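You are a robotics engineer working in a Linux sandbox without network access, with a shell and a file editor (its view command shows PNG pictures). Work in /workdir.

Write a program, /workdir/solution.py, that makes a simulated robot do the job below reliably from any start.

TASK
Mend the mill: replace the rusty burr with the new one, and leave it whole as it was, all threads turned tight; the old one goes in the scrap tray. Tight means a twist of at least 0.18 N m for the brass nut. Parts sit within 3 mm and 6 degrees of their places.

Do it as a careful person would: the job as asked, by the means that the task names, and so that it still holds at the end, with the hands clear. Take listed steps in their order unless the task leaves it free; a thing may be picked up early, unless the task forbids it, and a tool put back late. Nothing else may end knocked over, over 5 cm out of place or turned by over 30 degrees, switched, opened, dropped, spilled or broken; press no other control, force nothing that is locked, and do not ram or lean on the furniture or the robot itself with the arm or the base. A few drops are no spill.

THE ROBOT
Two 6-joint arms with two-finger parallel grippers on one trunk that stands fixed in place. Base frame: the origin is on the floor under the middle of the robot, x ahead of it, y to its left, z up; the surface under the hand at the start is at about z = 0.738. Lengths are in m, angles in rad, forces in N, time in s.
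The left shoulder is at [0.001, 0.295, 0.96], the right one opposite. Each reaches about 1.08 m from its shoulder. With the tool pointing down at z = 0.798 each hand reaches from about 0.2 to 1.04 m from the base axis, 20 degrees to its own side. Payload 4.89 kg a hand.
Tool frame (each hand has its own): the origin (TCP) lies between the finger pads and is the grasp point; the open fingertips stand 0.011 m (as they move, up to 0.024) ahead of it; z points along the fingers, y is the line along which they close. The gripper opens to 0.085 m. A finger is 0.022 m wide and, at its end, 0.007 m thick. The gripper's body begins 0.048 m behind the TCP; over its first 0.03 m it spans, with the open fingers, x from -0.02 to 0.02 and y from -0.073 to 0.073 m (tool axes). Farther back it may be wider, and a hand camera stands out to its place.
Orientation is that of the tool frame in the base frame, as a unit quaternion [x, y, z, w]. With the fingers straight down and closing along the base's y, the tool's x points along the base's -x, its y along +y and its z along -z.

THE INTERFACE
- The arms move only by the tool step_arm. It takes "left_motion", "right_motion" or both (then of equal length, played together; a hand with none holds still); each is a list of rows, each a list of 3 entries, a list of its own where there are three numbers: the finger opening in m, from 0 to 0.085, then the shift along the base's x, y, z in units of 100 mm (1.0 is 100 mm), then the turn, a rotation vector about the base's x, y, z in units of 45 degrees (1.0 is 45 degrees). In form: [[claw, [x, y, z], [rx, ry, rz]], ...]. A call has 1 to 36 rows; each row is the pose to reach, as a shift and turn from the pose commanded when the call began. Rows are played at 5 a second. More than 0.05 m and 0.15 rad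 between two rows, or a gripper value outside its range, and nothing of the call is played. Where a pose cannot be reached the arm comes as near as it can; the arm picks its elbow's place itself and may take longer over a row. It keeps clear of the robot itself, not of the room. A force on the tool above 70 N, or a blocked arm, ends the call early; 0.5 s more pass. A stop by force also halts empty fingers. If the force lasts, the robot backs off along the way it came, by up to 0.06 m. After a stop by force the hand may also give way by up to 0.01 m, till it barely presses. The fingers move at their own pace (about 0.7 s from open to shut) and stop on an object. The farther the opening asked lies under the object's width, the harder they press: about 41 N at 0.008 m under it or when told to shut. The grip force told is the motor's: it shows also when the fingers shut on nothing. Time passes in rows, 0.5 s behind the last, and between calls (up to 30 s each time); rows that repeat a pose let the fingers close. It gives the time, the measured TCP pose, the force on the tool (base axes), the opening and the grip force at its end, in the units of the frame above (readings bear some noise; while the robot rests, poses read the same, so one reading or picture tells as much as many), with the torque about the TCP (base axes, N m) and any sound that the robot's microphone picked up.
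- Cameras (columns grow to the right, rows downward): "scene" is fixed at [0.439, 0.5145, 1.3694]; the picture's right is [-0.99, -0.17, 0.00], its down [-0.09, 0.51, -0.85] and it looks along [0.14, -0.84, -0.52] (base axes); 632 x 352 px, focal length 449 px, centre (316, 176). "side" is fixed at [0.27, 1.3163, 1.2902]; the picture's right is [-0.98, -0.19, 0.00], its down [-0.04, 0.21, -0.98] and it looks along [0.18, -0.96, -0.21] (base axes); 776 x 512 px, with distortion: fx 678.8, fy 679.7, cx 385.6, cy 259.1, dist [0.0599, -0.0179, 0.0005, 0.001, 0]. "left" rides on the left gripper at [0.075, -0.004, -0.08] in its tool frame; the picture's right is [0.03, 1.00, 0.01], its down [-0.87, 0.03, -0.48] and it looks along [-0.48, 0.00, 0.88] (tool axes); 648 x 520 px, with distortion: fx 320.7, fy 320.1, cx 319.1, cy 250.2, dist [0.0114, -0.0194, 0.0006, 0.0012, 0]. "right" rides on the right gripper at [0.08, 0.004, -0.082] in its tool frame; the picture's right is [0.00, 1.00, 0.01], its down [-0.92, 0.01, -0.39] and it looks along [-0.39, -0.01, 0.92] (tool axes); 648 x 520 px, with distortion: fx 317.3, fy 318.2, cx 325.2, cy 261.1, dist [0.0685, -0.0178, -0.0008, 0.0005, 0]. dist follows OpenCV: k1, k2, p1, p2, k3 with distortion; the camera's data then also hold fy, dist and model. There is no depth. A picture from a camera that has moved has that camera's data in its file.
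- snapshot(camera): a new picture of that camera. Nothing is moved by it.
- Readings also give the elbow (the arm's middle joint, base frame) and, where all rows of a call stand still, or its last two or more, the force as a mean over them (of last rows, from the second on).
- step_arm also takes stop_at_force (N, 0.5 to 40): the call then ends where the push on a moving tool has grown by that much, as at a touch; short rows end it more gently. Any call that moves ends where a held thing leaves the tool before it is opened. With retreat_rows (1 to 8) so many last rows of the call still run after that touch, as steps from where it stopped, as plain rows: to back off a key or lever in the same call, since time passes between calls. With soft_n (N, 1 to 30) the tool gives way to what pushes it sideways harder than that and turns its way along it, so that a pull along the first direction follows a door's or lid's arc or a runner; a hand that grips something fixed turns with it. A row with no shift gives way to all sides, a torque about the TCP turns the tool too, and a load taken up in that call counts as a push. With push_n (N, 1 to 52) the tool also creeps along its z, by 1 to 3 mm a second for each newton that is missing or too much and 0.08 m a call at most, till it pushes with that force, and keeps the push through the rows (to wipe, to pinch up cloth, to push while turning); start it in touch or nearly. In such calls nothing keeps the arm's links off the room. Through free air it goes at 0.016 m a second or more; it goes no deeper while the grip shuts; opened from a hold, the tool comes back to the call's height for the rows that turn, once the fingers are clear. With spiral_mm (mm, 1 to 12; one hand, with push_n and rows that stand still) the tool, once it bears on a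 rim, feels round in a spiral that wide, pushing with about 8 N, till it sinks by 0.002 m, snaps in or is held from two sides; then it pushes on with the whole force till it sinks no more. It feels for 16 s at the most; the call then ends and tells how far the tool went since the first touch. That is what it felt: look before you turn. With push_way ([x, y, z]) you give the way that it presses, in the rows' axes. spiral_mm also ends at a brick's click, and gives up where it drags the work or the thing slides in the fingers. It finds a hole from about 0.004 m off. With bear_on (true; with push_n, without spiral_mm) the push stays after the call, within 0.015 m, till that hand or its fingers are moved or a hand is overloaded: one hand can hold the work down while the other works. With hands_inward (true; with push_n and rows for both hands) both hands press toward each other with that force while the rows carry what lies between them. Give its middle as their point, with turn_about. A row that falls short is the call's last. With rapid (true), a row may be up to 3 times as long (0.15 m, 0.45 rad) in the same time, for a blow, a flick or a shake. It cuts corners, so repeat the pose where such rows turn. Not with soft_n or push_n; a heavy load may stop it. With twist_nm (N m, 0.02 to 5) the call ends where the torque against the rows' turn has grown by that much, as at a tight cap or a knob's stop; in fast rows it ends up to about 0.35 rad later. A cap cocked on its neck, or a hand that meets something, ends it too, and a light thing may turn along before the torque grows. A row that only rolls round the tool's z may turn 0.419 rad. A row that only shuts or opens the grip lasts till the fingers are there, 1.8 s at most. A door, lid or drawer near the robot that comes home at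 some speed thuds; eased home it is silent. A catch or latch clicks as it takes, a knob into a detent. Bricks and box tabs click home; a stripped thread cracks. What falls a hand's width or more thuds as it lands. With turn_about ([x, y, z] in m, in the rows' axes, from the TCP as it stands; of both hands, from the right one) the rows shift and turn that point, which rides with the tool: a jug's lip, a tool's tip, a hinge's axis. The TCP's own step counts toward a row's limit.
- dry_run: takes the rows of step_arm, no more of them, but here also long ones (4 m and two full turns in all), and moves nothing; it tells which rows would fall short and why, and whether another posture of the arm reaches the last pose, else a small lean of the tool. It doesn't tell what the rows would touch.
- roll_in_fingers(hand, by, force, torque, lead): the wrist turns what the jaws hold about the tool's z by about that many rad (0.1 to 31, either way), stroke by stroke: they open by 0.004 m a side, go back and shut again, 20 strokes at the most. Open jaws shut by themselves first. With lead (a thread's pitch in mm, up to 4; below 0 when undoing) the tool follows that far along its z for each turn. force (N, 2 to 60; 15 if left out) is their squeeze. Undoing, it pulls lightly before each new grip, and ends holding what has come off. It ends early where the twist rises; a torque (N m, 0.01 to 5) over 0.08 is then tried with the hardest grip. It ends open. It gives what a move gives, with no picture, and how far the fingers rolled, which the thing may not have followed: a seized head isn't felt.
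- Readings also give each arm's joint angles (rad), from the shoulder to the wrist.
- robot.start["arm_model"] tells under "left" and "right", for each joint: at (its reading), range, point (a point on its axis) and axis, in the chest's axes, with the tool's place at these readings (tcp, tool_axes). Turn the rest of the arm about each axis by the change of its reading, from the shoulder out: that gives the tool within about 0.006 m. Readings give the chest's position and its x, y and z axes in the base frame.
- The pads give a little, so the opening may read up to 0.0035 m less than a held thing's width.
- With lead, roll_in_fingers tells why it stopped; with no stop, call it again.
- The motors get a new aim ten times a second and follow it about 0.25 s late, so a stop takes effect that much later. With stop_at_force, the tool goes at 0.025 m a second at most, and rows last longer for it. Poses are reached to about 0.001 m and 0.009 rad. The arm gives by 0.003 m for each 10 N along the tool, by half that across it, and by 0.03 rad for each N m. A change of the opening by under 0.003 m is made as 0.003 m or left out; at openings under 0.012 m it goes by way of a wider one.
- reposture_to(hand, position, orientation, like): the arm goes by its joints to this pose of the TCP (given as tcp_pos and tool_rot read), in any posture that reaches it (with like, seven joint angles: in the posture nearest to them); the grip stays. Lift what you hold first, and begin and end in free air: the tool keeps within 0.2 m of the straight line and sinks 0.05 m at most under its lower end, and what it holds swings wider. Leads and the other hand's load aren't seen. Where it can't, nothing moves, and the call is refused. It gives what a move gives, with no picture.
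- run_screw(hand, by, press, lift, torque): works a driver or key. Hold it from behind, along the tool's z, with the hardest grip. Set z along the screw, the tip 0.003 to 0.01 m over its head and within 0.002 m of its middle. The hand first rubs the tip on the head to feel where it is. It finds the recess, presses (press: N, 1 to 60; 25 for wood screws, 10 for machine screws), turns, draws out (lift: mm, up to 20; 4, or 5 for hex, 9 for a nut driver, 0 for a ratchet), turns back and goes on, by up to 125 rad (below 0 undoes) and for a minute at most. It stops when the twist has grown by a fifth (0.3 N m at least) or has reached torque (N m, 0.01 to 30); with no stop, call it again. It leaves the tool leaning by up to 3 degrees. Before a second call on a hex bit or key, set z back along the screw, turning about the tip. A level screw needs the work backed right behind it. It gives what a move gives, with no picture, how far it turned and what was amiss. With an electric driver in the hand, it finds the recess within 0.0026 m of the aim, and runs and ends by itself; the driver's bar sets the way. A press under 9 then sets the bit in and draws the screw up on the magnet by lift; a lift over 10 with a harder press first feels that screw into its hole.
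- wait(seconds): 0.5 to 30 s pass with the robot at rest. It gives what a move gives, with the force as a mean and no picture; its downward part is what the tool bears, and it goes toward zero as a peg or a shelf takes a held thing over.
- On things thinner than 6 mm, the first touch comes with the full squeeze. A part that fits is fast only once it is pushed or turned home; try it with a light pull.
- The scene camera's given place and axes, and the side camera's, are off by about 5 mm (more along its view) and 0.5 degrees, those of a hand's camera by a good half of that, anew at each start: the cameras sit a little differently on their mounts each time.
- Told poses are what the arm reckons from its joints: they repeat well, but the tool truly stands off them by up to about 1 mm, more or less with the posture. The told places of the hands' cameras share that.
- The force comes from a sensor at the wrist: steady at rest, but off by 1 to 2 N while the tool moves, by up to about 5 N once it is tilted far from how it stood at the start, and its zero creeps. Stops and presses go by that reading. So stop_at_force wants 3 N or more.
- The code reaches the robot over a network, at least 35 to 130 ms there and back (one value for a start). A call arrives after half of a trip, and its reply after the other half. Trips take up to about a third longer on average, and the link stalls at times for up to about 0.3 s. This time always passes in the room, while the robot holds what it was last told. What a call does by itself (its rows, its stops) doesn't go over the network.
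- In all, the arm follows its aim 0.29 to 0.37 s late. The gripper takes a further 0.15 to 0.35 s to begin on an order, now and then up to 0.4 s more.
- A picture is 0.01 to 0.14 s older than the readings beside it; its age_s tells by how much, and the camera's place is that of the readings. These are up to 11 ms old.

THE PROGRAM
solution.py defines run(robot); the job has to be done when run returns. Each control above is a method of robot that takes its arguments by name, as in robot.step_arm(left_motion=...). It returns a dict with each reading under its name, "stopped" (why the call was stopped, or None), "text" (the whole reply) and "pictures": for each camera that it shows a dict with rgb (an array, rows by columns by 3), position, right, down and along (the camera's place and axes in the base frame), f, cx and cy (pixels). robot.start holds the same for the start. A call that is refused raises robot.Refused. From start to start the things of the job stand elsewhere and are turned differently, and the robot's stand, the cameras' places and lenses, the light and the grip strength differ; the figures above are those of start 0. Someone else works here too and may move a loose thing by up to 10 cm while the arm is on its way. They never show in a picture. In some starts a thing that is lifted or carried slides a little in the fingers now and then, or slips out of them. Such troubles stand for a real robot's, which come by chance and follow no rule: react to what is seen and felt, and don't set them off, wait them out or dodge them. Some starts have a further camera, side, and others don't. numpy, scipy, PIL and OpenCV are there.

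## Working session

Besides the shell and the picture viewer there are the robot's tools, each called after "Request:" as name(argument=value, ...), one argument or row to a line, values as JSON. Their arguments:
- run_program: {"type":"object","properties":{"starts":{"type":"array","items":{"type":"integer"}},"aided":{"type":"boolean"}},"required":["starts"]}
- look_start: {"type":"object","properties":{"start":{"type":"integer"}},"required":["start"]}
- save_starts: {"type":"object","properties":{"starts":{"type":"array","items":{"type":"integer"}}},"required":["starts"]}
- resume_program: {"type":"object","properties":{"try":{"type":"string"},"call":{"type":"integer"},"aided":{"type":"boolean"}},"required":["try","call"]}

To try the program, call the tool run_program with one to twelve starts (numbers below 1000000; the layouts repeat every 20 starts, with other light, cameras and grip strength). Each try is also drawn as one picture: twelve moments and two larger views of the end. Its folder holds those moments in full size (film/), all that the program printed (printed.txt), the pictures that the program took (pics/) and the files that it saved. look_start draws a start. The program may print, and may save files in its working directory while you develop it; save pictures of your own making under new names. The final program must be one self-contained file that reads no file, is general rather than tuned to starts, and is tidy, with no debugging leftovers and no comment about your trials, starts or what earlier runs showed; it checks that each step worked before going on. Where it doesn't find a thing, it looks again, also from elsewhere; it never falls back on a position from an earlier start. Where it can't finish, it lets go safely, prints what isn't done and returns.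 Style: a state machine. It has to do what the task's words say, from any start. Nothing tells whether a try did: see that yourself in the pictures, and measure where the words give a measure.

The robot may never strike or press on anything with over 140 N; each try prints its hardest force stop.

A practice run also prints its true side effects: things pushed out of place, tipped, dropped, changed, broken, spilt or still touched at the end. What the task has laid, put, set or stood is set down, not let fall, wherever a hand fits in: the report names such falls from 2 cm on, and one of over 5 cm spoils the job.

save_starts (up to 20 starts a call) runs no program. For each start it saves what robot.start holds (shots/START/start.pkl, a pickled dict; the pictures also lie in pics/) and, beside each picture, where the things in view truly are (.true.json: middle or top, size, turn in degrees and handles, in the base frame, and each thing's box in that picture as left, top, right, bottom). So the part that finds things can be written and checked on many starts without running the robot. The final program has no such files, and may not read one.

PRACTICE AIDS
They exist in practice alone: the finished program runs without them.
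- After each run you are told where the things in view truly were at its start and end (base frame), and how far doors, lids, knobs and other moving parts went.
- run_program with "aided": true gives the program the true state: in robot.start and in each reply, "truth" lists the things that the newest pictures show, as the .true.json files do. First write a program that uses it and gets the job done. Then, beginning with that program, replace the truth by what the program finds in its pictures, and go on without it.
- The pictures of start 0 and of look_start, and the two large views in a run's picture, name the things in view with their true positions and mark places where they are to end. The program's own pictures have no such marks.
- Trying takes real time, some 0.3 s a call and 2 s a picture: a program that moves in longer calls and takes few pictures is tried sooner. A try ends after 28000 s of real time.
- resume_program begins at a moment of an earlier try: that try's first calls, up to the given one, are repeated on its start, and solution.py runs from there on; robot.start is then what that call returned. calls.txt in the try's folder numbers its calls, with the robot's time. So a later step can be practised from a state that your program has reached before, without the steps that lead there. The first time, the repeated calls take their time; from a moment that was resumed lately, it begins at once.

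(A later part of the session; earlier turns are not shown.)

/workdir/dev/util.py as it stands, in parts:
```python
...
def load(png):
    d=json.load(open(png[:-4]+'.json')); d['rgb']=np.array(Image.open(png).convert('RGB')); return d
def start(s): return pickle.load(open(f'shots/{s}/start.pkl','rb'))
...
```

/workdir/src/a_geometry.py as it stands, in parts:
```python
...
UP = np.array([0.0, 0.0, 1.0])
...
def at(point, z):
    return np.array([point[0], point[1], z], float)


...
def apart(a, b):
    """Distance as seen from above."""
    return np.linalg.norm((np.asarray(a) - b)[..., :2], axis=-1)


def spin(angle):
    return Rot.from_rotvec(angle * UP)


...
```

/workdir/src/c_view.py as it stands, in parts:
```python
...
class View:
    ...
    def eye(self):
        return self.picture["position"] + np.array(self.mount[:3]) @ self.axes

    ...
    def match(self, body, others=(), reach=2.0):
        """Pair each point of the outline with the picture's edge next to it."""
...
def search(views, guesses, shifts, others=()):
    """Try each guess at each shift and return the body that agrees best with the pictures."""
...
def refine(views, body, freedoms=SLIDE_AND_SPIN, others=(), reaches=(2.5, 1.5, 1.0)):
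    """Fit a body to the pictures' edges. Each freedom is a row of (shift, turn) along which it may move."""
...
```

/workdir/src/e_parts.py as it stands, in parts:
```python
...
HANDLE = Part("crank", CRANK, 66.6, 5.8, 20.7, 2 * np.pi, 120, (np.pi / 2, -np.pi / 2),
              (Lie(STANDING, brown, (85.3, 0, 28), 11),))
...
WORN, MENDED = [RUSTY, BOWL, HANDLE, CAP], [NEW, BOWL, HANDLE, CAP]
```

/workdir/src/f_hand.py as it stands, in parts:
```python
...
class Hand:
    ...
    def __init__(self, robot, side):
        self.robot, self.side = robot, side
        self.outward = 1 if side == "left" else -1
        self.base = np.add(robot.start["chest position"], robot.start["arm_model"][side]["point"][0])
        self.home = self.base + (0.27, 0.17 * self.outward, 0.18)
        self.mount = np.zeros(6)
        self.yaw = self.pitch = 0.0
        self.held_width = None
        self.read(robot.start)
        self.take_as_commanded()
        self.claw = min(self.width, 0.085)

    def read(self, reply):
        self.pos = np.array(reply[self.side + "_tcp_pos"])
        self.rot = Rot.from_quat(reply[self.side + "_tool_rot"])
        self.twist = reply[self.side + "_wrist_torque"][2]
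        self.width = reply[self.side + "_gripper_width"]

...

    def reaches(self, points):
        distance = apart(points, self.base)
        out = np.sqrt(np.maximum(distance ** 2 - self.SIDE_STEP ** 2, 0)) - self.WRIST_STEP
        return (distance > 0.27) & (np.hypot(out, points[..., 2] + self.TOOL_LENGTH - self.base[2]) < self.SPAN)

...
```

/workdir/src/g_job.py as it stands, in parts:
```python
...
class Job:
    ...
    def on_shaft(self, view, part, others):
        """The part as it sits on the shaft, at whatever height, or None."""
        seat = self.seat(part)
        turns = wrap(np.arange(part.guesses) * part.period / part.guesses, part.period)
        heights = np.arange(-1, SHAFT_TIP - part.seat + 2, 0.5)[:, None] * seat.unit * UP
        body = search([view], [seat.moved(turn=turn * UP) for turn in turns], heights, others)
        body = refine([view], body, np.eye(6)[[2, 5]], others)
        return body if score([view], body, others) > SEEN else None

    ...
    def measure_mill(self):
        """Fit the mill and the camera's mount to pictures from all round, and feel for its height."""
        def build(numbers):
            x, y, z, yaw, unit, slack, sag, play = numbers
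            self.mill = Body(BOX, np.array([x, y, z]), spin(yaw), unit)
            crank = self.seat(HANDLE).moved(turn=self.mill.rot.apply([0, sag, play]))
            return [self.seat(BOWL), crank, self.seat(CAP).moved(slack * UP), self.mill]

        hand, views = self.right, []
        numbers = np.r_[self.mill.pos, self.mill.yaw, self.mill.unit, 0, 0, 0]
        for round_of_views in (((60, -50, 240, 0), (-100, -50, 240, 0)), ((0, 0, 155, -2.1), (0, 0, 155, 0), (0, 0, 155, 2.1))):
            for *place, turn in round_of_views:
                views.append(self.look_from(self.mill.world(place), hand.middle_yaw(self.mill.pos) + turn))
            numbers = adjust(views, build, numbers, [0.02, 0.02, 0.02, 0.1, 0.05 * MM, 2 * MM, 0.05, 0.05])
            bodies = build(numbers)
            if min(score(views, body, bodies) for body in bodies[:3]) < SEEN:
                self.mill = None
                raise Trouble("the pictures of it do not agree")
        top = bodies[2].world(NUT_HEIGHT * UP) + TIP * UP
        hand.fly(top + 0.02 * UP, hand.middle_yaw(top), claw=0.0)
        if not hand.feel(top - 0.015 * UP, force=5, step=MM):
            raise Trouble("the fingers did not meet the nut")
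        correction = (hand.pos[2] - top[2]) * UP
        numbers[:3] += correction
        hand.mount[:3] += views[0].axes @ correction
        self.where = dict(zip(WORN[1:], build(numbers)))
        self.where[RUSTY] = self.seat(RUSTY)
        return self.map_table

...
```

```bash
        """Come down around the part, looking on the way whether it is still there."""
        hand, part = self.hand, self.part
        body = self.where[part]
        hand.travel(at(body.pos, self.cruise()), yaw, claw=opening)
        if part not in self.stack:
            turn = yaw - body.yaw
            for radius, turns in ((0.012, np.linspace(-0.4, 0.4, 9)), (0.003, np.linspace(-0.4, 0.4, 9))):
                body = self.recognise(hand.look(), body, radius, turns)
                if not body:
                    raise Trouble("it is no longer where it was")
                yaw += wrap(body.yaw + turn - yaw) if part.grip_turns != ANY_TURN else 0
                hand.fly(self.grip_point(body) + (0.05 if radius > 0.01 else 0.025) * UP, yaw)
            self.where[part] = body
        if hand.feel(self.grip_point(body), force=10, step=0.004):
            raise Trouble("the fingers met something")
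        if part not in self.stack and not self.recognise(hand.look(), body, 0.002):
            raise Trouble("it is not between the fingers")

    def pick(self):
        part, body = self.part, self.where[self.part]
        above = at(body.pos, self.cruise(part))
        if not self.right.reaches(above) and not self.left.reaches(above):
            raise Trouble("it is out of reach")
        self.use(self.right if self.right.reaches(above) else self.left)
        hand, width = self.hand, part.neck * body.unit
        self.straddle(self.grip_yaw(body, self.grip_point(body), width + 0.018), width + 0.018)
        hand.grip(width)
        self.note_hold(self.where[part])
        if part in self.stack:
            self.draw_off()
        if part is RUSTY:
            return self.scrap
        turned = self.fitting_yaw(hand.yaw - self.held().yaw, self.mill.pos) - hand.middle_yaw(self.mill.pos)
        return self.fit if self.scrapped and hand is self.right and abs(turned) < hand.SWING else self.park

    def draw_off(self):
        """Lift the held part until it is clear of the shaft."""
        hand = self.hand
        if hand.feel(hand.aim + (self.level(SHAFT_TIP + 6) - self.held().pos[2]) * UP, force=20, step=0.004):
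            raise Trouble("it sticks on the shaft")
        self.stack = [part for part in self.stack if part is not self.part]

    def unscrew(self):
        """Undo the nut stroke by stroke until a light pull lifts it."""
        hand, width = self.hand, CAP.neck * self.mill.unit
        middle, seated = hand.middle_yaw(self.mill.pos), self.grip_point(self.seat(CAP))
        self.straddle(middle - hand.SWING, width + 0.012)
        rise = self.where[CAP].pos[2] - self.level(CAP.seat)
        for _ in range(12):
            hand.grip(width)
            rise = min(rise + LEAD, 9 * MM)
            hand.move(seated + rise * UP)
            hand.move(yaw=middle + hand.SWING, turn=0.3)
            self.note_hold(self.seat(CAP).moved(rise * UP))
            if rise > 6.5 * MM and not hand.move(hand.aim + 0.01 * UP, step=MM, stop_at_force=6):
                self.stack.remove(CAP)
                return self.park
            hand.release(0.01)
            hand.move(seated + rise * UP)
            hand.move(yaw=middle - hand.SWING, turn=0.38)
        raise Trouble("it does not come off")

    # ------------------------------------------------------------ states: putting away

    def free_place(self):
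        """A place near the mill with bare table around it, for the foot of the held part."""
        grid = self.grid
        free = self.bare & (apart(grid.points, self.tray) > 0.08)
        for body in self.surroundings():
            for point in body.world(body.shape.hull[::25]):
                free &= apart(grid.points, point) > 0.01
        room, lying = grid.room(free), self.seat(self.part)
        ends = lying.world(lying.shape.hull[::25]) - lying.pos
        clear = np.minimum(room, 0.05 + np.min([grid.read(room, grid.points + end) for end in ends], 0))
        behind = self.mill.local(grid.points)[..., 1] * self.mill.unit
        cost = apart(grid.points, self.mill.pos) - 4 * np.minimum(clear, 0.1) + 2 * np.maximum(behind, 0)
        above = grid.points + (self.cruise(self.part) + 0.06) * UP
        cost[~(self.right.reaches(above) & self.hand.reaches(above))] = np.inf
        return at(grid.points.reshape(-1, 3)[cost.argmin()], self.table)

    def set_down(self, place):
        """Lower the held part until it stands at the place, let go, and see that it stays."""
        hand = self.hand
        tcp = self.tool_for(place, hand.yaw)
        hand.fly(tcp + 0.04 * UP, step=0.025)
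        early = hand.feel(tcp + 0.012 * UP, force=8, step=0.005)
        if early or not hand.feel(tcp - 0.01 * UP):
            return False
        body = self.held()
        self.where[self.part] = replace(body, pos=at(body.pos, place[2]))
        hand.release()
        hand.fly(tcp + 0.05 * UP, step=0.02)
        body = self.recognise(hand.look(), self.where[self.part], 0.005, np.linspace(-0.2, 0.2, 5))
        if not body:
            raise Trouble("it is not standing where it was set down")
        self.where[self.part] = body
        return True

    def park(self):
        hand, place = self.hand, self.free_place()
        middle = hand.middle_yaw(place)
        yaw = np.clip(self.fitting_yaw(hand.yaw - self.held().yaw, place), middle - hand.SWING, middle + hand.SWING)
        hand.travel(at(place, self.cruise(self.part)), yaw)
        if self.set_down(place):
            return self.choose
        self.bare &= apart(self.grid.points, place) > 0.03
        return self.park

    def scrap(self):
        """Carry the rusty burr over the tray, wherever that is by now, and set it down in the middle."""
        hand = self.hand
        view = self.look_from(at(self.tray, self.cruise(RUSTY)), hand.middle_yaw(self.tray), claw=None)
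        tray = self.see_tray([view], self.tray)
        if tray is None:
            return self.park
        moved, self.tray = apart(tray, self.tray) > 0.015, tray
        if moved or not self.set_down(tray):
            return self.scrap
        return self.check_scrap

    def check_scrap(self):
        burr = self.where[RUSTY]
        view = self.look_from(at(burr.pos, self.table + 0.3), self.hand.middle_yaw(burr.pos))
        tray = self.see_tray([view], burr.pos)
        self.scrapped = tray is not None and apart(tray, burr.pos) < 0.04
        return self.choose

    # ------------------------------------------------------------ states: building up

    def check_hold(self):
        """Measure how the part sits in the fingers by now; false if it hangs askew."""
        view, expected = self.hand.look(), self.held()
        guesses = [expected.moved(-slid * MM * UP, turn * UP) for slid in (0, 3, 6) for turn in (-0.1, 0, 0.1)]
        loose = refine([view], search([view], guesses, sideways(3 * MM)), ANY_WAY)
        upright = replace(loose, rot=spin(loose.yaw))
        top = self.part.shape.hull[:, 2].max() * UP
        body = refine([view], upright.moved(loose.world(top) - upright.world(top)), UPRIGHT)
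        if abs(body.pos[2] - expected.pos[2]) < 1.5 * MM:
            body = refine([view], search([view], [replace(body, pos=expected.pos)], sideways(3 * MM)))
        self.note_hold(body)
        return score([view], body) > SEEN and loose.axis[2] > np.cos(0.07)

    def fit(self):
        """Thread the held part onto the shaft, feeling for the bore and the pins where it catches."""
        hand, part, seat = self.hand, self.part, self.seat(self.part)

        def aim():
            if part is CAP:
                yaw = hand.middle_yaw(seat.pos) + hand.SWING
            else:
                yaw = self.fitting_yaw(hand.yaw - self.held().yaw, seat.pos)
            return self.tool_for(seat.pos, yaw), yaw

        over_tip = (SHAFT_TIP - part.seat) * seat.unit * UP
        tcp, yaw = aim()
        hand.travel(at(tcp, self.cruise(part)), yaw)
        hand.fly(tcp + over_tip + 0.014 * UP, step=0.01)
        if not self.check_hold():
            return self.park
        tcp, yaw = aim()
        hand.fly(tcp + over_tip + 0.004 * UP, yaw, step=0.005)
        home = 10.5 * MM if part is CAP else 4 * MM
        for attempt, nudge in enumerate(np.radians([0, 1.5, -1.5, 4, -4, 8, -8])):
            if attempt:
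                hand.move(at(tcp, hand.pos[2] + 2 * MM), yaw + nudge)
            hand.feel(tcp - 2 * MM * UP, force=8)
            if hand.pos[2] > tcp[2] + home:
                hand.spiral()
                hand.feel(at(hand.pos, tcp[2] - 2 * MM), force=8)
            if hand.pos[2] < tcp[2] + home:
                self.where[part] = seat.moved(max(hand.pos[2] - tcp[2], 0) * UP)
                hand.release(0.012)
                return self.check_fit
        self.draw_off()
        return self.park

    def check_fit(self):
        hand, part = self.hand, self.part
        hand.travel(at(self.mill.pos, max(self.grip_point(self.seat(part))[2] + 0.03, self.level(SHAFT_TIP))), hand.yaw)
        body = self.on_shaft(hand.look(), part, self.surroundings())
        if not body:
            raise Trouble("it is not to be seen on the shaft")
        self.where[part] = body
        self.stack.append(part)
        gap, turned = body.pos[2] - self.level(part.seat), wrap(body.yaw - self.mill.yaw, part.period)
        seated = part is CAP or gap < 3 * MM and (part is NEW or abs(turned) < 0.1)
        return self.choose if seated else self.pick

    def screw(self):
        """Run the nut down stroke by stroke, and then turn it on in small steps until it is tight."""
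        hand, width = self.hand, CAP.neck * self.mill.unit
        middle, seated = hand.middle_yaw(self.mill.pos), self.grip_point(self.seat(CAP))
        self.straddle(middle + hand.SWING, width + 0.012)
        rise = self.where[CAP].pos[2] - self.level(CAP.seat)
        for _ in range(14):
            idle = hand.twist
            hand.grip(width)
            rise = max(rise - LEAD, 0)
            hand.move(seated + rise * UP)
            if hand.move(yaw=middle - hand.SWING, turn=0.3 if rise > 2.5 * MM else 0.12, twist_nm=0.12):
                twists = [0, 0]
                while len(twists) < 20 and twists[-1] < TIGHT and hand.yaw > middle - hand.SWING - 0.3:
                    hand.move(yaw=hand.yaw - 0.035)
                    twists.append(hand.twist - idle)
                self.tight = min(twists[-2:]) > TIGHT_ENOUGH or twists[-1] >= TIGHT
            hand.release(0.01)
            if self.tight:
                return self.choose
            hand.move(yaw=middle + hand.SWING, turn=0.38)
        raise Trouble("it does not get tight")

    def inspect(self):
        """See that everything sits as it should, and take the hands away."""
        view = self.look_from(self.mill.world([0, 0, 155]), self.mill.yaw + np.pi / 2)
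        for part in MENDED[1:]:
            body = self.on_shaft(view, part, [self.seat(other) for other in MENDED if other is not part])
            if not body or body.pos[2] > self.level(part.seat + 2) or abs(wrap(body.yaw - self.mill.yaw, part.period)) > 0.1:
                raise Trouble(f"the {part.name} is not in its place")
        self.hand.travel(self.hand.home, 0)
        return None

    # ------------------------------------------------------------ states: when something goes wrong

    def let_go(self):
        """Lower what the hand holds until it bears, open the fingers and rise clear."""
        hand = self.hand
        if hand.held_width:
            hand.feel(at(hand.aim, self.table + TIP), force=8, step=0.004)
        hand.held_width = None
        hand.move(claw=max(hand.claw, 0.04), hold=2)
        hand.move(at(hand.aim, max(hand.aim[2], self.cruise() if self.mill else 0)), step=0.02)

    def recover(self):
        self.let_go()
        if not self.where:
            return self.find_mill
        return self.find_part if self.part else self.map_table

    def find_part(self):
        """Look for the part on the shaft and on the table, from more and more places."""
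        part, last = self.part, self.hand.pos
        self.use(self.right)
        self.stack = [other for other in self.stack if other is not part]
        if apart(last, self.mill.pos) < 0.04:
            view = self.look_from(self.mill.world([0, 0, 190]), self.mill.yaw + np.pi / 2)
            body = self.on_shaft(view, part, self.surroundings())
            if body and self.scrapped:
                return self.check_fit
            if body:
                self.where[part] = body
                self.stack.append(part)
                return self.choose
        views = []
        nearby = self.look_from(at(last, self.table + 0.3), self.mill.yaw + np.pi / 2)
        for view in itertools.chain([nearby], self.overviews()):
            views.append(view)
            body = self.locate(part, views)
            if body:
                turn = body.yaw - self.where[part].yaw
                self.where[part] = body.moved(turn=(wrap(turn, part.period) - turn) * UP)
                return self.check_scrap if part is RUSTY else self.choose
        raise Trouble("it is not to be seen")

    def give_up(self):
        try:
            self.let_go()
            self.hand.travel(self.hand.home, 0)
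        except (Trouble, self.robot.Refused) as trouble:
            print(f"The hand could not be taken away: {trouble}")
        undone = [f"the {part.name} is not on the mill" for part in MENDED if part not in self.stack]
        undone += ["the rusty burr is not in the scrap tray"] * (not self.scrapped)
        undone += ["the nut has not been tightened"] * (not self.tight)
        print("Not finished: " + "; ".join(undone or ["the mill did not pass the last look"]) + ".")


def run(robot):
    Job(robot).run()
E
cat > dev/trace.py <<'E'


# ---- development trace
import pickle, time, functools
np.set_printoptions(suppress=True,linewidth=200,precision=4)
def note(*a):
    with open('notes.txt','a') as f: print(*a,file=f)
LOG=[]; CUR={}
def B(b): return 'None' if b is None else '%s yaw %.1f tilt %.1f'%(b.pos.round(4),np.degrees(b.yaw),np.degrees(np.arccos(np.clip(b.axis[2],-1,1))))
def pk(b): return None if b is None else (b.pos,b.rot.as_quat(),b.unit)
def dump(J): return dict(mill=pk(J.mill),tray=J.tray,stack=[p.name for p in J.stack],where={p.name:pk(b) for p,b in J.where.items()},part=J.part and J.part.name,hold=pk(J.hold),scrapped=J.scrapped,tight=J.tight)
def _wrap(cls,name,after=None,before=None):
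    f=getattr(cls,name)
    @functools.wraps(f)
    def g(self,*a,**k):
        if before: before(self,*a,**k)
        r=f(self,*a,**k)
        if after: after(self,r,*a,**k)
        return r
    setattr(cls,name,g)
def _look(h,v):
    J=CUR['job']; LOG.append(dict(side=h.side,pos=h.pos,rot=h.rot.as_quat(),w=h.width,mount=h.mount.copy(),state=CUR.get('state'),t=CUR['t'],job=dump(J)))
    pickle.dump(LOG,open('log.pkl','wb')); note('    look',len(LOG)-1)
    if J.bare is not None: np.save('bare.npy',J.bare)
def _read(h,r,reply):
    CUR['t']=reply['time_s']; CUR['F']=reply[h.side+'_force']
    if reply.get('heard'): note('    HEARD',reply['heard'],reply['time_s'])
    s=reply['stopped']
    if s and not any(w in s for w in ('as much as was asked','torque grew')): note('    STOP',reply['time_s'],h.pos,s[:110])
_wrap(Hand,'look',_look); _wrap(Hand,'read',_read)
_wrap(Hand,'feel',lambda h,r,p,**k: note('    feel',r,((h.pos-p)*1e3).round(1),CUR['F']))
_wrap(Hand,'spiral',lambda h,r: note('    SPIRAL',h.pos))
_wrap(Hand,'release',None,lambda h,*a: abs(h.twist)>0.1 and note('    twist',h.twist))
_score=score
def score(*a,**k):
    r=_score(*a,**k); CUR.setdefault('sc',[]).append(round(float(r),2)); return r
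for n in ('recognise','on_shaft','locate'): _wrap(Job,n,lambda J,r,*a,n=n,**k: note('   ',n,B(r),CUR.pop('sc',None)),lambda J,*a,**k: CUR.pop('sc',None))
_wrap(Job,'see_tray',lambda J,r,*a: note('    tray',r))
_wrap(Job,'check_hold',lambda J,r: note('    hold',r,CUR['h0'],'->',(J.hold.pos*1e3).round(1),B(J.held()),CUR.pop('sc',None)),lambda J: CUR.update(h0=(J.hold.pos*1e3).round(1)))
def _state(n):
    def f(J):
        CUR.update(job=J,state=n); note('%.0f'%CUR['t'],n.upper(),J.part and J.part.name,'cpu %.0f'%time.process_time())
        if n=='map_table': note('    mill',B(J.mill),round(J.mill.unit*1e3,4),'table %.4f'%J.table,(J.right.mount*1e3).round(1),CUR.pop('sc',None))
    return f
for n in 'find_mill measure_mill map_table pick unscrew park scrap check_scrap fit check_fit screw inspect recover find_part find_tray stand_up give_up'.split():
    if hasattr(Job,n): _wrap(Job,n,None,_state(n))
E
cat > dev/mk.sh <<'E'
cd /workdir; cat src/*.py "$@" > solution.py; python3 -c "import runpy; runpy.run_path('solution.py')"; wc -l solution.py
E
sh dev/mk.sh dev/trace.py
cat > dev/t9.py <<'E'
from util import *
import time
use(); exec(open('dev/common.py').read()); exec(open('dev/trace.py').read())
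note=print
for run in ('015_start4','015_start7'):
    L=runlog(run); T=L[0]['truth']; s=tscale(L)
    class R: start=start(int(run[-1]))
    J=Job(R); V=[mkview(l,J.right.mount) for l in L[:10]]
    J.left.travel=lambda *a,**k:None
    q=[V[0],V[2],V[7],V[5],V[3],V[6],V[8],V[0],V[1],V[5],V[7]]
    J.look_from=lambda *a,**k:q.pop(0)
    J.right.fly=lambda *a,**k:None
    def feel(*a,**k): J.right.pos=L[10]['pos']; return True
    J.right.feel=feel
    J.find_mill(); print(B(J.mill),J.mill.unit); J.measure_mill(); J.map_table(); print(B(tbody(T,'hopper',s)),s,B(tbody(T,'new burr',s)),T['scrap tray']['centre'])
    for p in WORN[::-1]+[NEW]:
        J.part=p; t=time.time(); pl=J.free_place(); b=J.where[p]; print(p.name,J.mill.local(pl).round(),J.grip_yaw(b,J.grip_point(b),0.04),time.time()-t); J.where[p]=replace(b,pos=pl)
E
python3 dev/t9.py
```

```text
1141 solution.py
0 FIND_MILL None cpu 1
[0.567 0.146 0.812] yaw -76.0 tilt 0.0 0.00108
0 MEASURE_MILL None cpu 2
0 MAP_TABLE None cpu 6
    mill [0.5608 0.1431 0.8255] yaw -75.8 tilt 0.0 1.0404 table 0.7485 [-1.7 -2.8 -1.1  0.7  3.5  3.7] [0.58, 0.4, 0.55, 0.5, 0.63, 0.59, 0.53, 0.63]
    tray [ 0.6921 -0.1127  0.7525]
    locate [0.404  0.1706 0.7485] yaw 30.6 tilt 0.0 [0.53, 0.03, 0.01, 0.0, 0.14, 0.0]
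[0.562 0.143 0.825] yaw -76.0 tilt 0.0 1.044776119402985 [0.405 0.17  0.748] yaw -87.0 tilt 0.0 [0.692, -0.113, 0.761]
brass nut [ 128. -136.  -74.] 1.8183366537107963 0.36145925521850586
crank [-219.  -83.  -74.] 0.2483416659397757 0.294675350189209
hopper [  38. -148.  -74.] 1.8183366537107963 0.28438282012939453
rusty burr [ 242. -125.  -74.] 0.7711391025141989 0.37097644805908203
new burr [156. -59. -74.] -0.774580098021046 0.38422393798828125
0 FIND_MILL None cpu 9
[ 0.651 -0.016  0.812] yaw -96.0 tilt 0.0 0.001
0 MEASURE_MILL None cpu 10
0 MAP_TABLE None cpu 14
    mill [ 0.6531 -0.0164  0.808 ] yaw -97.0 tilt 0.0 1.0131 table 0.7330 [-0.1 -0.3 -0.3 -4.2  0.3 -0.3] [0.53, 0.37, 0.56, 0.51, 0.63, 0.59, 0.53, 0.59]
    tray [ 0.6012 -0.171   0.737 ]
    locate [ 0.7596 -0.0065  0.733 ] yaw 34.9 tilt 0.0 [0.34, -0.04, -0.0, 0.0, 0.0, -0.01]
[ 0.653 -0.017  0.808] yaw -97.0 tilt 0.0 1.007462686567164 [ 0.759 -0.007  0.733] yaw -82.0 tilt 0.0 [0.599, -0.17, 0.748]
brass nut [-189.  -15.  -74.] 1.4489432086537402 0.37773656845092773
crank [-126. -143.  -74.] -0.12183306256010595 0.3112170696258545
hopper [  52. -165.  -74.] 1.4489432086537402 0.29822635650634766
rusty burr [-236. -116.  -74.] 0.4017456574571423 0.3817176818847656
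new burr [-134.  -72.  -74.] 2.9652627476479534 0.37720370292663574
```

Request:
run_program(
  starts=[100,101,102,107],
)

```text
start 100: the program ran to its end; ended at 602 s after 290 calls; force stops 0; side effects: none; picture: runs/016_start100/film.png
truly, at the start (base frame, m): new burr middle [0.679, -0.006, 0.756], turned 97.0 degrees; hopper middle [0.587, -0.115, 0.845], turned -105.0 degrees; iron crank middle [0.577, -0.157, 0.896], turned -105.0 degrees; brass nut middle [0.587, -0.115, 0.9], turned -105.0 degrees; rusty burr middle [0.587, -0.115, 0.83], turned -105.0 degrees; scrap tray top [0.544, -0.423, 0.742], turned -89.0 degrees; scrap tray middle [0.544, -0.423, 0.752], turned -89.0 degrees
truly, at the end (base frame, m): new burr middle [0.587, -0.116, 0.83], turned -165.0 degrees; hopper middle [0.588, -0.116, 0.845], turned -105.0 degrees; iron crank middle [0.577, -0.157, 0.896], turned -105.0 degrees; brass nut middle [0.587, -0.115, 0.9], turned 157.0 degrees; rusty burr middle [0.545, -0.423, 0.76], turned -122.0 degrees; scrap tray top [0.544, -0.423, 0.742], turned -89.0 degrees
The mill is mended and the rusty burr is in the scrap tray.

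start 101: the program ran to its end; ended at 650 s after 317 calls; force stops 0; side effects: none; picture: runs/016_start101/film.png
truly, at the start (base frame, m): new burr middle [0.702, 0.249, 0.765], turned -160.0 degrees; hopper middle [0.645, 0.004, 0.858], turned -88.0 degrees; iron crank middle [0.647, -0.04, 0.911], turned -88.0 degrees; brass nut middle [0.645, 0.004, 0.915], turned -88.0 degrees; rusty burr middle [0.645, 0.004, 0.842], turned -88.0 degrees; scrap tray top [0.698, -0.274, 0.751], turned -103.0 degrees
truly, at the end (base frame, m): new burr middle [0.645, 0.005, 0.842], turned 153.0 degrees; hopper middle [0.645, 0.005, 0.858], turned -88.0 degrees; iron crank middle [0.647, -0.04, 0.911], turned -88.0 degrees; brass nut middle [0.645, 0.004, 0.915], turned -73.0 degrees; rusty burr middle [0.701, -0.275, 0.769], turned -104.0 degrees; scrap tray top [0.698, -0.274, 0.751], turned -103.0 degrees
The mill is mended and the rusty burr is in the scrap tray.

start 102: the program ran to its end; ended at 569 s after 284 calls; force stops 0; side effects: none; picture: runs/016_start102/film.png
truly, at the start (base frame, m): new burr middle [0.523, 0.098, 0.759], turned 69.0 degrees; hopper middle [0.516, -0.125, 0.85], turned -96.0 degrees; iron crank middle [0.511, -0.169, 0.902], turned -96.0 degrees; brass nut middle [0.516, -0.125, 0.91], turned -28.0 degrees; rusty burr middle [0.516, -0.125, 0.835], turned -96.0 degrees; scrap tray top [0.524, -0.439, 0.744], turned -76.0 degrees; scrap tray middle [0.524, -0.439, 0.753], turned -76.0 degrees
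truly, at the end (base frame, m): new burr middle [0.516, -0.125, 0.835], turned 85.0 degrees; hopper middle [0.516, -0.125, 0.85], turned -96.0 degrees; iron crank middle [0.511, -0.169, 0.904], turned -96.0 degrees; brass nut middle [0.516, -0.125, 0.907], turned 38.0 degrees; rusty burr middle [0.526, -0.439, 0.762], turned -139.0 degrees; scrap tray top [0.524, -0.439, 0.744], turned -76.0 degrees
The mill is mended and the rusty burr is in the scrap tray.

start 107: the program ran to its end; ended at 578 s after 276 calls; force stops 0; side effects: none; picture: runs/016_start107/film.png
truly, at the start (base frame, m): new burr middle [0.759, -0.007, 0.752], turned -82.0 degrees; hopper middle [0.653, -0.017, 0.842], turned -97.0 degrees; iron crank middle [0.648, -0.06, 0.894], turned -97.0 degrees; brass nut middle [0.653, -0.017, 0.897], turned -97.0 degrees; rusty burr middle [0.653, -0.017, 0.827], turned -97.0 degrees; scrap tray top [0.599, -0.17, 0.739], turned 85.0 degrees; scrap tray middle [0.599, -0.17, 0.748], turned 85.0 degrees
truly, at the end (base frame, m): new burr middle [0.653, -0.017, 0.827], turned 143.0 degrees; hopper middle [0.654, -0.017, 0.842], turned -97.0 degrees; iron crank middle [0.648, -0.06, 0.894], turned -97.0 degrees; brass nut middle [0.653, -0.017, 0.897], turned 166.0 degrees; rusty burr middle [0.605, -0.167, 0.757], turned -78.0 degrees; scrap tray top [0.599, -0.17, 0.739], turned 85.0 degrees
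The mill is mended and the rusty burr is in the scrap tray.
```

```bash
cd /workdir
grep -v "look [0-9]" runs/016_start101/notes.txt | cut -c1-150; for s in 100 102 107; do echo $s; grep -E "STOP|SPIRAL|HEARD|RECOVER|twist|hold" runs/016_start$s/notes.txt | cut -c1-150; done
```

```text
0 FIND_MILL None cpu 0
8 MEASURE_MILL None cpu 2
    feel True [ 0.2 -0.2 29.9] [0.3, 0.3, 0.8]
39 MAP_TABLE None cpu 5
    mill [0.6451 0.0049 0.8239] yaw -87.6 tilt 0.0 1.0369 table 0.7472 [-0.7 -0.8 -0.5 -1.8  4.5 -5.7] [0.51, 0.37, 0.57, 0.49, 0.68, 0.59, 0.52, 0.69
    tray [ 0.6997 -0.2743  0.7512]
    locate [0.7022 0.2498 0.7472] yaw 17.6 tilt 0.0 [0.45, 0.02, 0.0, 0.03, 0.01, -0.01]
54 UNSCREW brass nut cpu 6
    feel False [-0.   0.   0.3] [0.4, 0.0, 0.2]
196 PARK brass nut cpu 6
    feel False [ 0.   0.2 -0.2] [0.6, 0.1, -0.6]
    feel True [0.4 0.3 9.2] [0.5, 0.1, 0.9]
    recognise [ 0.5058 -0.1304  0.7472] yaw 115.4 tilt 0.7 [0.7]
214 PICK crank cpu 7
    feel False [-0.2  0.1  0.1] [0.8, -0.6, 0.2]
    feel False [-0.  -0.2  0.1] [1.0, 0.1, -1.1]
226 PARK crank cpu 7
    feel False [-0.4 -0.5  0.2] [0.6, -0.3, -0.6]
    feel True [ 0.1  0.2 10.4] [0.5, -0.3, 0.2]
    recognise [0.4928 0.1291 0.7472] yaw -87.8 tilt 0.3 [0.62]
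241 PICK hopper cpu 7
    feel False [-0.  -0.7  0.4] [0.6, 0.1, -0.1]
    feel False [-0.  -0.3  0.1] [0.6, -0.3, -5.7]
259 PARK hopper cpu 7
    feel False [0.2 0.4 0.2] [0.8, 0.0, -4.8]
    feel True [-0.4  0.1 10. ] [-0.4, 0.4, -2.0]
    recognise [0.5847 0.1967 0.7472] yaw -87.9 tilt 0.0 [0.63]
274 PICK rusty burr cpu 8
    feel False [ 0.1  0.4 -0.3] [0.7, -0.1, 0.0]
    feel False [0.2 0.  0. ] [0.5, -0.5, -1.6]
293 SCRAP rusty burr cpu 8
    tray [ 0.7003 -0.2744  0.7512]
    feel False [-0.1  0.   0.3] [0.3, 0.1, -1.3]
    feel True [ 0.4 -0.2 10. ] [1.0, -0.2, 0.1]
    recognise [ 0.7007 -0.2741  0.7512] yaw -101.8 tilt 0.5 [0.64]
308 CHECK_SCRAP rusty burr cpu 8
    tray [ 0.6998 -0.2742  0.7512]
312 PICK new burr cpu 8
    recognise [0.7023 0.2496 0.7472] yaw 20.8 tilt 0.0 [0.49]
    recognise [0.7016 0.2497 0.7472] yaw 20.1 tilt 0.0 [0.5]
    feel False [0.5 0.  0.4] [-1.1, 0.4, 0.3]
    recognise [0.7016 0.2495 0.7472] yaw 19.4 tilt 0.0 [0.45]
338 PARK new burr cpu 9
    feel False [-0.1 -0.2  0.2] [-0.3, 0.5, -1.0]
    feel True [ 0.2 -0.5 10.3] [-0.3, 0.5, 0.5]
    recognise [ 0.5056 -0.0433  0.7472] yaw -29.2 tilt 0.4 [0.49]
354 PICK new burr cpu 9
    recognise [ 0.5058 -0.0433  0.7472] yaw -25.5 tilt 0.4 [0.49]
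    recognise [ 0.506  -0.0433  0.7472] yaw -29.0 tilt 0.4 [0.51]
    feel False [-0.4 -0.2  0.1] [0.7, -0.3, -0.4]
    recognise [ 0.5057 -0.0434  0.7472] yaw -27.8 tilt 0.4 [0.43]
375 FIT new burr cpu 10
    hold True [-0.6  0.3 50.6] -> [-0.2 -0.1 50.6] [0.6454 0.0039 0.9294] yaw -27.9 tilt 0.0 [0.46]
    feel False [0.1 0.  2. ] [1.0, 0.4, 1.7]
395 CHECK_FIT new burr cpu 10
    on_shaft [0.6451 0.0049 0.8242] yaw -81.9 tilt 0.0 [0.39]
398 PICK hopper cpu 10
    recognise [0.5849 0.1963 0.7472] yaw -87.8 tilt 0.0 [0.67]
    recognise [0.5849 0.1963 0.7472] yaw -87.9 tilt 0.0 [0.67]
    feel False [ 0.2 -0.2  0.7] [0.6, 0.1, -0.1]
    recognise [0.5849 0.1963 0.7472] yaw -87.8 tilt 0.0 [0.61]
413 FIT hopper cpu 12
    hold True [-0.  -0.  74.3] -> [-0.3  0.1 74.3] [0.6457 0.0052 0.9294] yaw -87.3 tilt 0.0 [0.63]
    feel False [ 0.2 -0.4  1.8] [-0.2, -0.2, -0.9]
435 CHECK_FIT hopper cpu 12
    on_shaft [0.6451 0.0049 0.8236] yaw -89.0 tilt 0.0 [0.52]
437 PICK crank cpu 13
    recognise [0.4926 0.1292 0.7472] yaw -87.8 tilt 0.3 [0.59]
    recognise [0.4926 0.1292 0.7472] yaw -87.8 tilt 0.3 [0.6]
    feel False [-0.1  0.5  0.1] [0.5, 0.2, -0.4]
    recognise [0.4929 0.129  0.7472] yaw -87.7 tilt 0.3 [0.63]
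452 FIT crank cpu 14
    hold True [-0.1 -0.3 30.2] -> [ 0.3  0.3 30.2] [0.6452 0.0057 0.9295] yaw -87.3 tilt 0.0 [0.59]
    feel False [0.2 0.  1.8] [0.3, -0.4, 3.0]
466 CHECK_FIT crank cpu 14
    on_shaft [0.6451 0.0049 0.8913] yaw -88.4 tilt 0.0 [0.33]
468 PICK brass nut cpu 15
    recognise [ 0.506  -0.1304  0.7472] yaw 147.6 tilt 0.7 [0.69]
    recognise [ 0.5058 -0.1304  0.7472] yaw 137.0 tilt 0.7 [0.68]
    feel False [ 0.1  0.1 -0.4] [0.3, 0.4, -0.3]
    recognise [ 0.5057 -0.1304  0.7472] yaw 117.6 tilt 0.7 [0.68]
481 FIT brass nut cpu 16
    hold True [ 0.1  0.  27.3] -> [ 0.4  0.1 27.3] [0.6454 0.0047 0.9293] yaw -88.6 tilt 0.0 [0.56]
    feel True [ 0.1 -0.4  9.8] [0.6, -0.5, 0.4]
496 CHECK_FIT brass nut cpu 16
    on_shaft [0.6451 0.0049 0.9143] yaw -66.9 tilt 0.0 [0.69]
498 SCREW brass nut cpu 16
    feel False [-0.2  0.1  0.2] [0.6, -0.2, -0.6]
    twist 0.35
636 INSPECT brass nut cpu 16
    on_shaft [0.6451 0.0049 0.8247] yaw -87.9 tilt 0.0 [0.6]
    on_shaft [0.6451 0.0049 0.892 ] yaw -87.5 tilt 0.0 [0.54]
    on_shaft [0.6451 0.0049 0.9063] yaw -67.3 tilt 0.0 [0.67]
100
    hold True [-0.6  0.1 49.6] -> [-0.5  0.1 49.6] [ 0.5874 -0.116   0.9129] yaw 135.0 tilt 0.0 [0.56]
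    hold True [ 0.4  0.  72.1] -> [ 0.3 -0.1 72.1] [ 0.5878 -0.1161  0.9132] yaw -104.6 tilt 0.0 [0.54]
    hold True [ 0.3 -0.7 30.2] -> [ 0.1 -0.1 30.2] [ 0.5882 -0.115   0.9134] yaw -104.4 tilt 0.0 [0.51]
    hold True [-0.2  0.2 27.6] -> [-0.   0.  27.6] [ 0.5879 -0.1159  0.9131] yaw -44.4 tilt 0.0 [0.54]
    twist 0.33
102
    hold True [ 0.8  0.  50.1] -> [ 0.  -0.1 50.1] [ 0.5177 -0.1235  0.9213] yaw 23.8 tilt 0.0 [0.47]
    hold True [ 0.2  0.1 73.7] -> [ 0.2  0.1 73.7] [ 0.5168 -0.1238  0.9214] yaw -95.8 tilt 0.0 [0.55]
    hold True [-0.2  0.2 30.2] -> [-0.1  0.  30.2] [ 0.5168 -0.124   0.9219] yaw -97.1 tilt 0.0 [0.61]
    hold True [ 0.3 -0.  28. ] -> [ 0.2  0.  28. ] [ 0.5164 -0.1243  0.9212] yaw -114.8 tilt 0.0 [0.54]
    twist 0.34
107
    hold True [-0.1  0.4 50.3] -> [-0.3  0.1 50.3] [ 0.654  -0.0171  0.9106] yaw -96.0 tilt 0.0 [0.48]
    hold True [ 0.2  0.2 73.1] -> [ 0.3  0.1 73.1] [ 0.6538 -0.0179  0.911 ] yaw -97.0 tilt 0.0 [0.5]
    hold True [ 0.2 -0.1 30. ] -> [-0.6  0.1 30. ] [ 0.6541 -0.0169  0.9111] yaw -96.9 tilt 0.0 [0.52]
    hold True [ 0.4 -0.2 27.9] -> [ 0.1  0.3 27.9] [ 0.6534 -0.0175  0.9109] yaw -39.1 tilt 0.0 [0.54]
    twist 0.36
```

View /workdir/runs/016_start101/film.png

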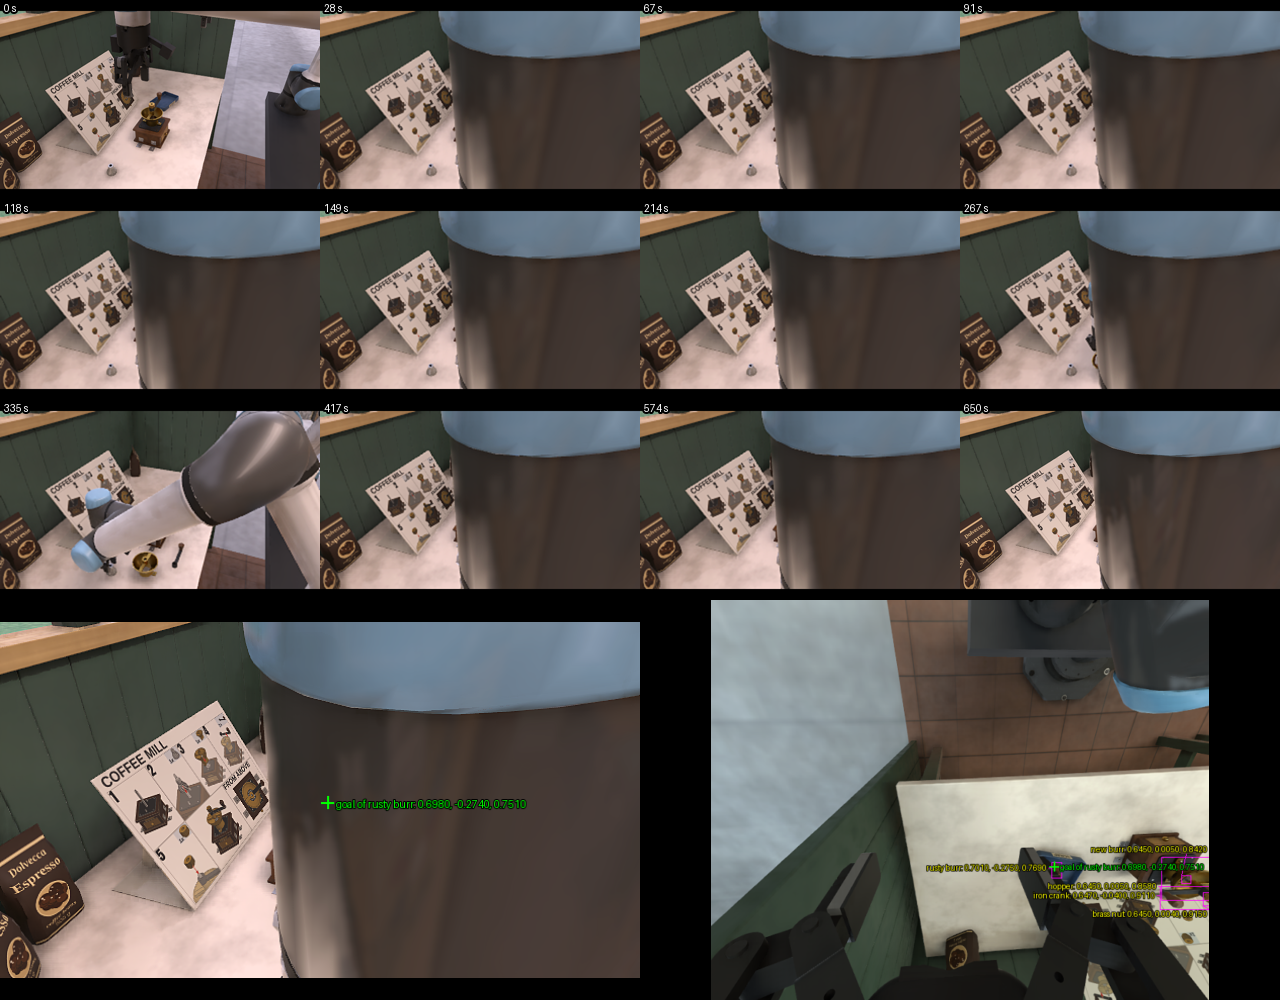

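```bash
cd /workdir && cat > dev/t10.py <<'E'
from util import *
P=np.array([start(s)['pictures']['scene']['position'] for s in range(40)]); print(P[np.argsort(P[:,1])].round(2).T)
Q=np.array([start(s)['left_tcp_pos']+start(s)['right_tcp_pos'] for s in range(40)]); print(Q.min(0),Q.max(0))
print(load('runs/016_start101/pics/000_scene.png')['position'])
E
python3 dev/t10.py; wc -l src/*
```

```text
[[ 0.1  -0.26  0.24  0.34 -0.09  0.02  0.25  0.49  0.25  0.97  0.81 -0.02 -0.02  0.11 -0.11  0.49  0.78  0.08  0.13 -0.    0.12  0.51  0.24  0.51  0.6   0.04 -0.15  0.41  0.95  0.44  0.88  0.47
   0.49  0.6   0.25  0.43  0.3   0.59  0.82  0.49]
 [-0.96 -0.91 -0.77 -0.72 -0.65 -0.64 -0.62 -0.62 -0.57 -0.55 -0.5  -0.41  0.18  0.23  0.24  0.29  0.32  0.32  0.32  0.33  0.34  0.35  0.37  0.39  0.42  0.42  0.46  0.46  0.47  0.51  0.53  0.55
   0.55  0.57  0.62  0.63  0.72  0.74  0.8   0.81]
 [ 1.77  1.59  1.54  1.56  1.88  2.02  1.51  1.56  1.46  1.64  1.65  1.64  1.48  1.56  1.83  1.64  1.66  1.57  1.56  1.98  1.59  1.57  1.67  1.57  1.53  1.62  1.91  1.55  1.65  1.37  1.65  1.96
   1.52  1.44  1.47  1.38  1.39  1.77  1.74  1.67]]
[ 0.387 -0.041  1.092  0.401 -0.547  1.089] [ 0.643  0.382  1.208  0.642 -0.112  1.203]
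[0.3263, 0.6607, 1.4001]
  134 src/a_geometry.py
   14 src/b_models.py
  177 src/c_view.py
   69 src/d_find.py
   30 src/e_parts.py
  135 src/f_hand.py
  536 src/g_job.py
 1095 total
```

```bash
cd /workdir && cat > dev/ed.py <<'E'
def sub(f,*pairs):
    f='/workdir/src/'+[x for x in __import__('os').listdir('/workdir/src') if x[0]==f][0]; s=open(f).read()
    for a,b in zip(pairs[::2],pairs[1::2]):
        assert s.count(a)==1,(s.count(a),a); s=s.replace(a,b)
    open(f,'w').write(s)
def method(f,name,new):
    import re
    f='/workdir/src/'+[x for x in __import__('os').listdir('/workdir/src') if x[0]==f][0]; s=open(f).read()
    m=re.search(r'^( *)def %s\(.*?\n(?=\n+(?:\1[^ \n]|[^ \n])|\Z)'%name,s,re.S|re.M); assert m,name
    open(f,'w').write(s[:m.start()]+new.lstrip('\n')+s[m.end()+(0 if new else 1):])
E
cd dev && python3 - <<'E'
from ed import *
sub('f',"(0.27, 0.17 * self.outward, 0.18)","(0.27, 0.1 * self.outward, 0.07)",
"        return (distance > 0.27) & (np.hypot(out, points[..., 2] + self.TOOL_LENGTH - self.base[2]) < self.SPAN)",
"""        span = np.hypot(out, points[..., 2] + self.TOOL_LENGTH - self.base[2])
        return (distance > 0.27) & (span < self.SPAN) & (apart(points, self.home * (1, -1, 1)) > 0.24)""",
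"    def reaches(self, points):\n",'    def reaches(self, points):\n        """Whether the hand gets to these points, pointing down and clear of the other hand at its home."""\n')
sub('g',"""        hand, views = self.right, []
        numbers = np.r_[self.mill.pos""","""        def heighten(by):
            numbers[2] += by
            hand.mount[:3] += by * views[0].axes @ UP
            return build(numbers)

        hand, views = self.right, []
        numbers = np.r_[self.mill.pos""",
"""            bodies = build(numbers)
            if min""","""            bodies = heighten(-hand.mount[:3] @ views[0].axes @ UP)  # pictures cannot tell the camera's height
            if min""",
"""        correction = (hand.pos[2] - top[2]) * UP
        numbers[:3] += correction
        hand.mount[:3] += views[0].axes @ correction
        self.where = dict(zip(WORN[1:], build(numbers)))
""","""        self.where = dict(zip(WORN[1:], heighten(hand.pos[2] - top[2])))
""",
"body = refine([view], body, np.eye(6)[[2, 5]], others)",
"""sag = [np.r_[0, 0, 0, body.rot.apply([0, 1, 0])]] * (part is HANDLE)
        body = refine([view], body, np.array([*np.eye(6)[[2, 5]], *sag]), others)""",
"replace(body, pos=at(body.pos, place[2]))","replace(body, pos=at(body.pos, place[2]), rot=spin(body.yaw))")
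E
cd ..; sh dev/mk.sh dev/trace.py
cat > dev/rep.py <<'E'
import sys,glob,re
mins={}
for d in sorted(glob.glob('runs/%s_*'%sys.argv[1])):
    out=[]; st=''
    for l in open(d+'/notes.txt'):
        if l[0]!=' ': st=' '.join(l.split()[1:-2])
        if re.search('STOP|SPIRAL|HEARD|RECOVER|GIVE|STAND|hold False| None \[|tray None',l): out.append('   ['+st+'] '+l.strip()[:int(sys.argv[2]) if sys.argv[2:] else 110])
        m=re.match(r' +(recognise|on_shaft|locate|hold) (?!None).*(\[[-0-9., ]*\])$',l)
        if m: v=eval(m[2]); mins.setdefault((st,m[1]),[]).append(max(v) if m[1]=='locate' else v[-1])
        m=re.match(r' +hold \w+ \[(.*?)\] -> \[(.*?)\]',l)
        if m and max(abs(float(a)-float(b)) for a,b in zip(m[1].split(),m[2].split()))>1.3: out.append('   ['+st+'] '+l.strip()[:110])
        if 'twist' in l: tw=l.split()[-1]
        if ' mill ' in l: mill=l.strip()[:115]
    print(d[5:],mill,tw); print('\n'.join(out[:14]),end='\n' if out else '')
print({k[0]+'/'+k[1][:3]:min(v) for k,v in mins.items()})
E
```

```text
1146 solution.py
```

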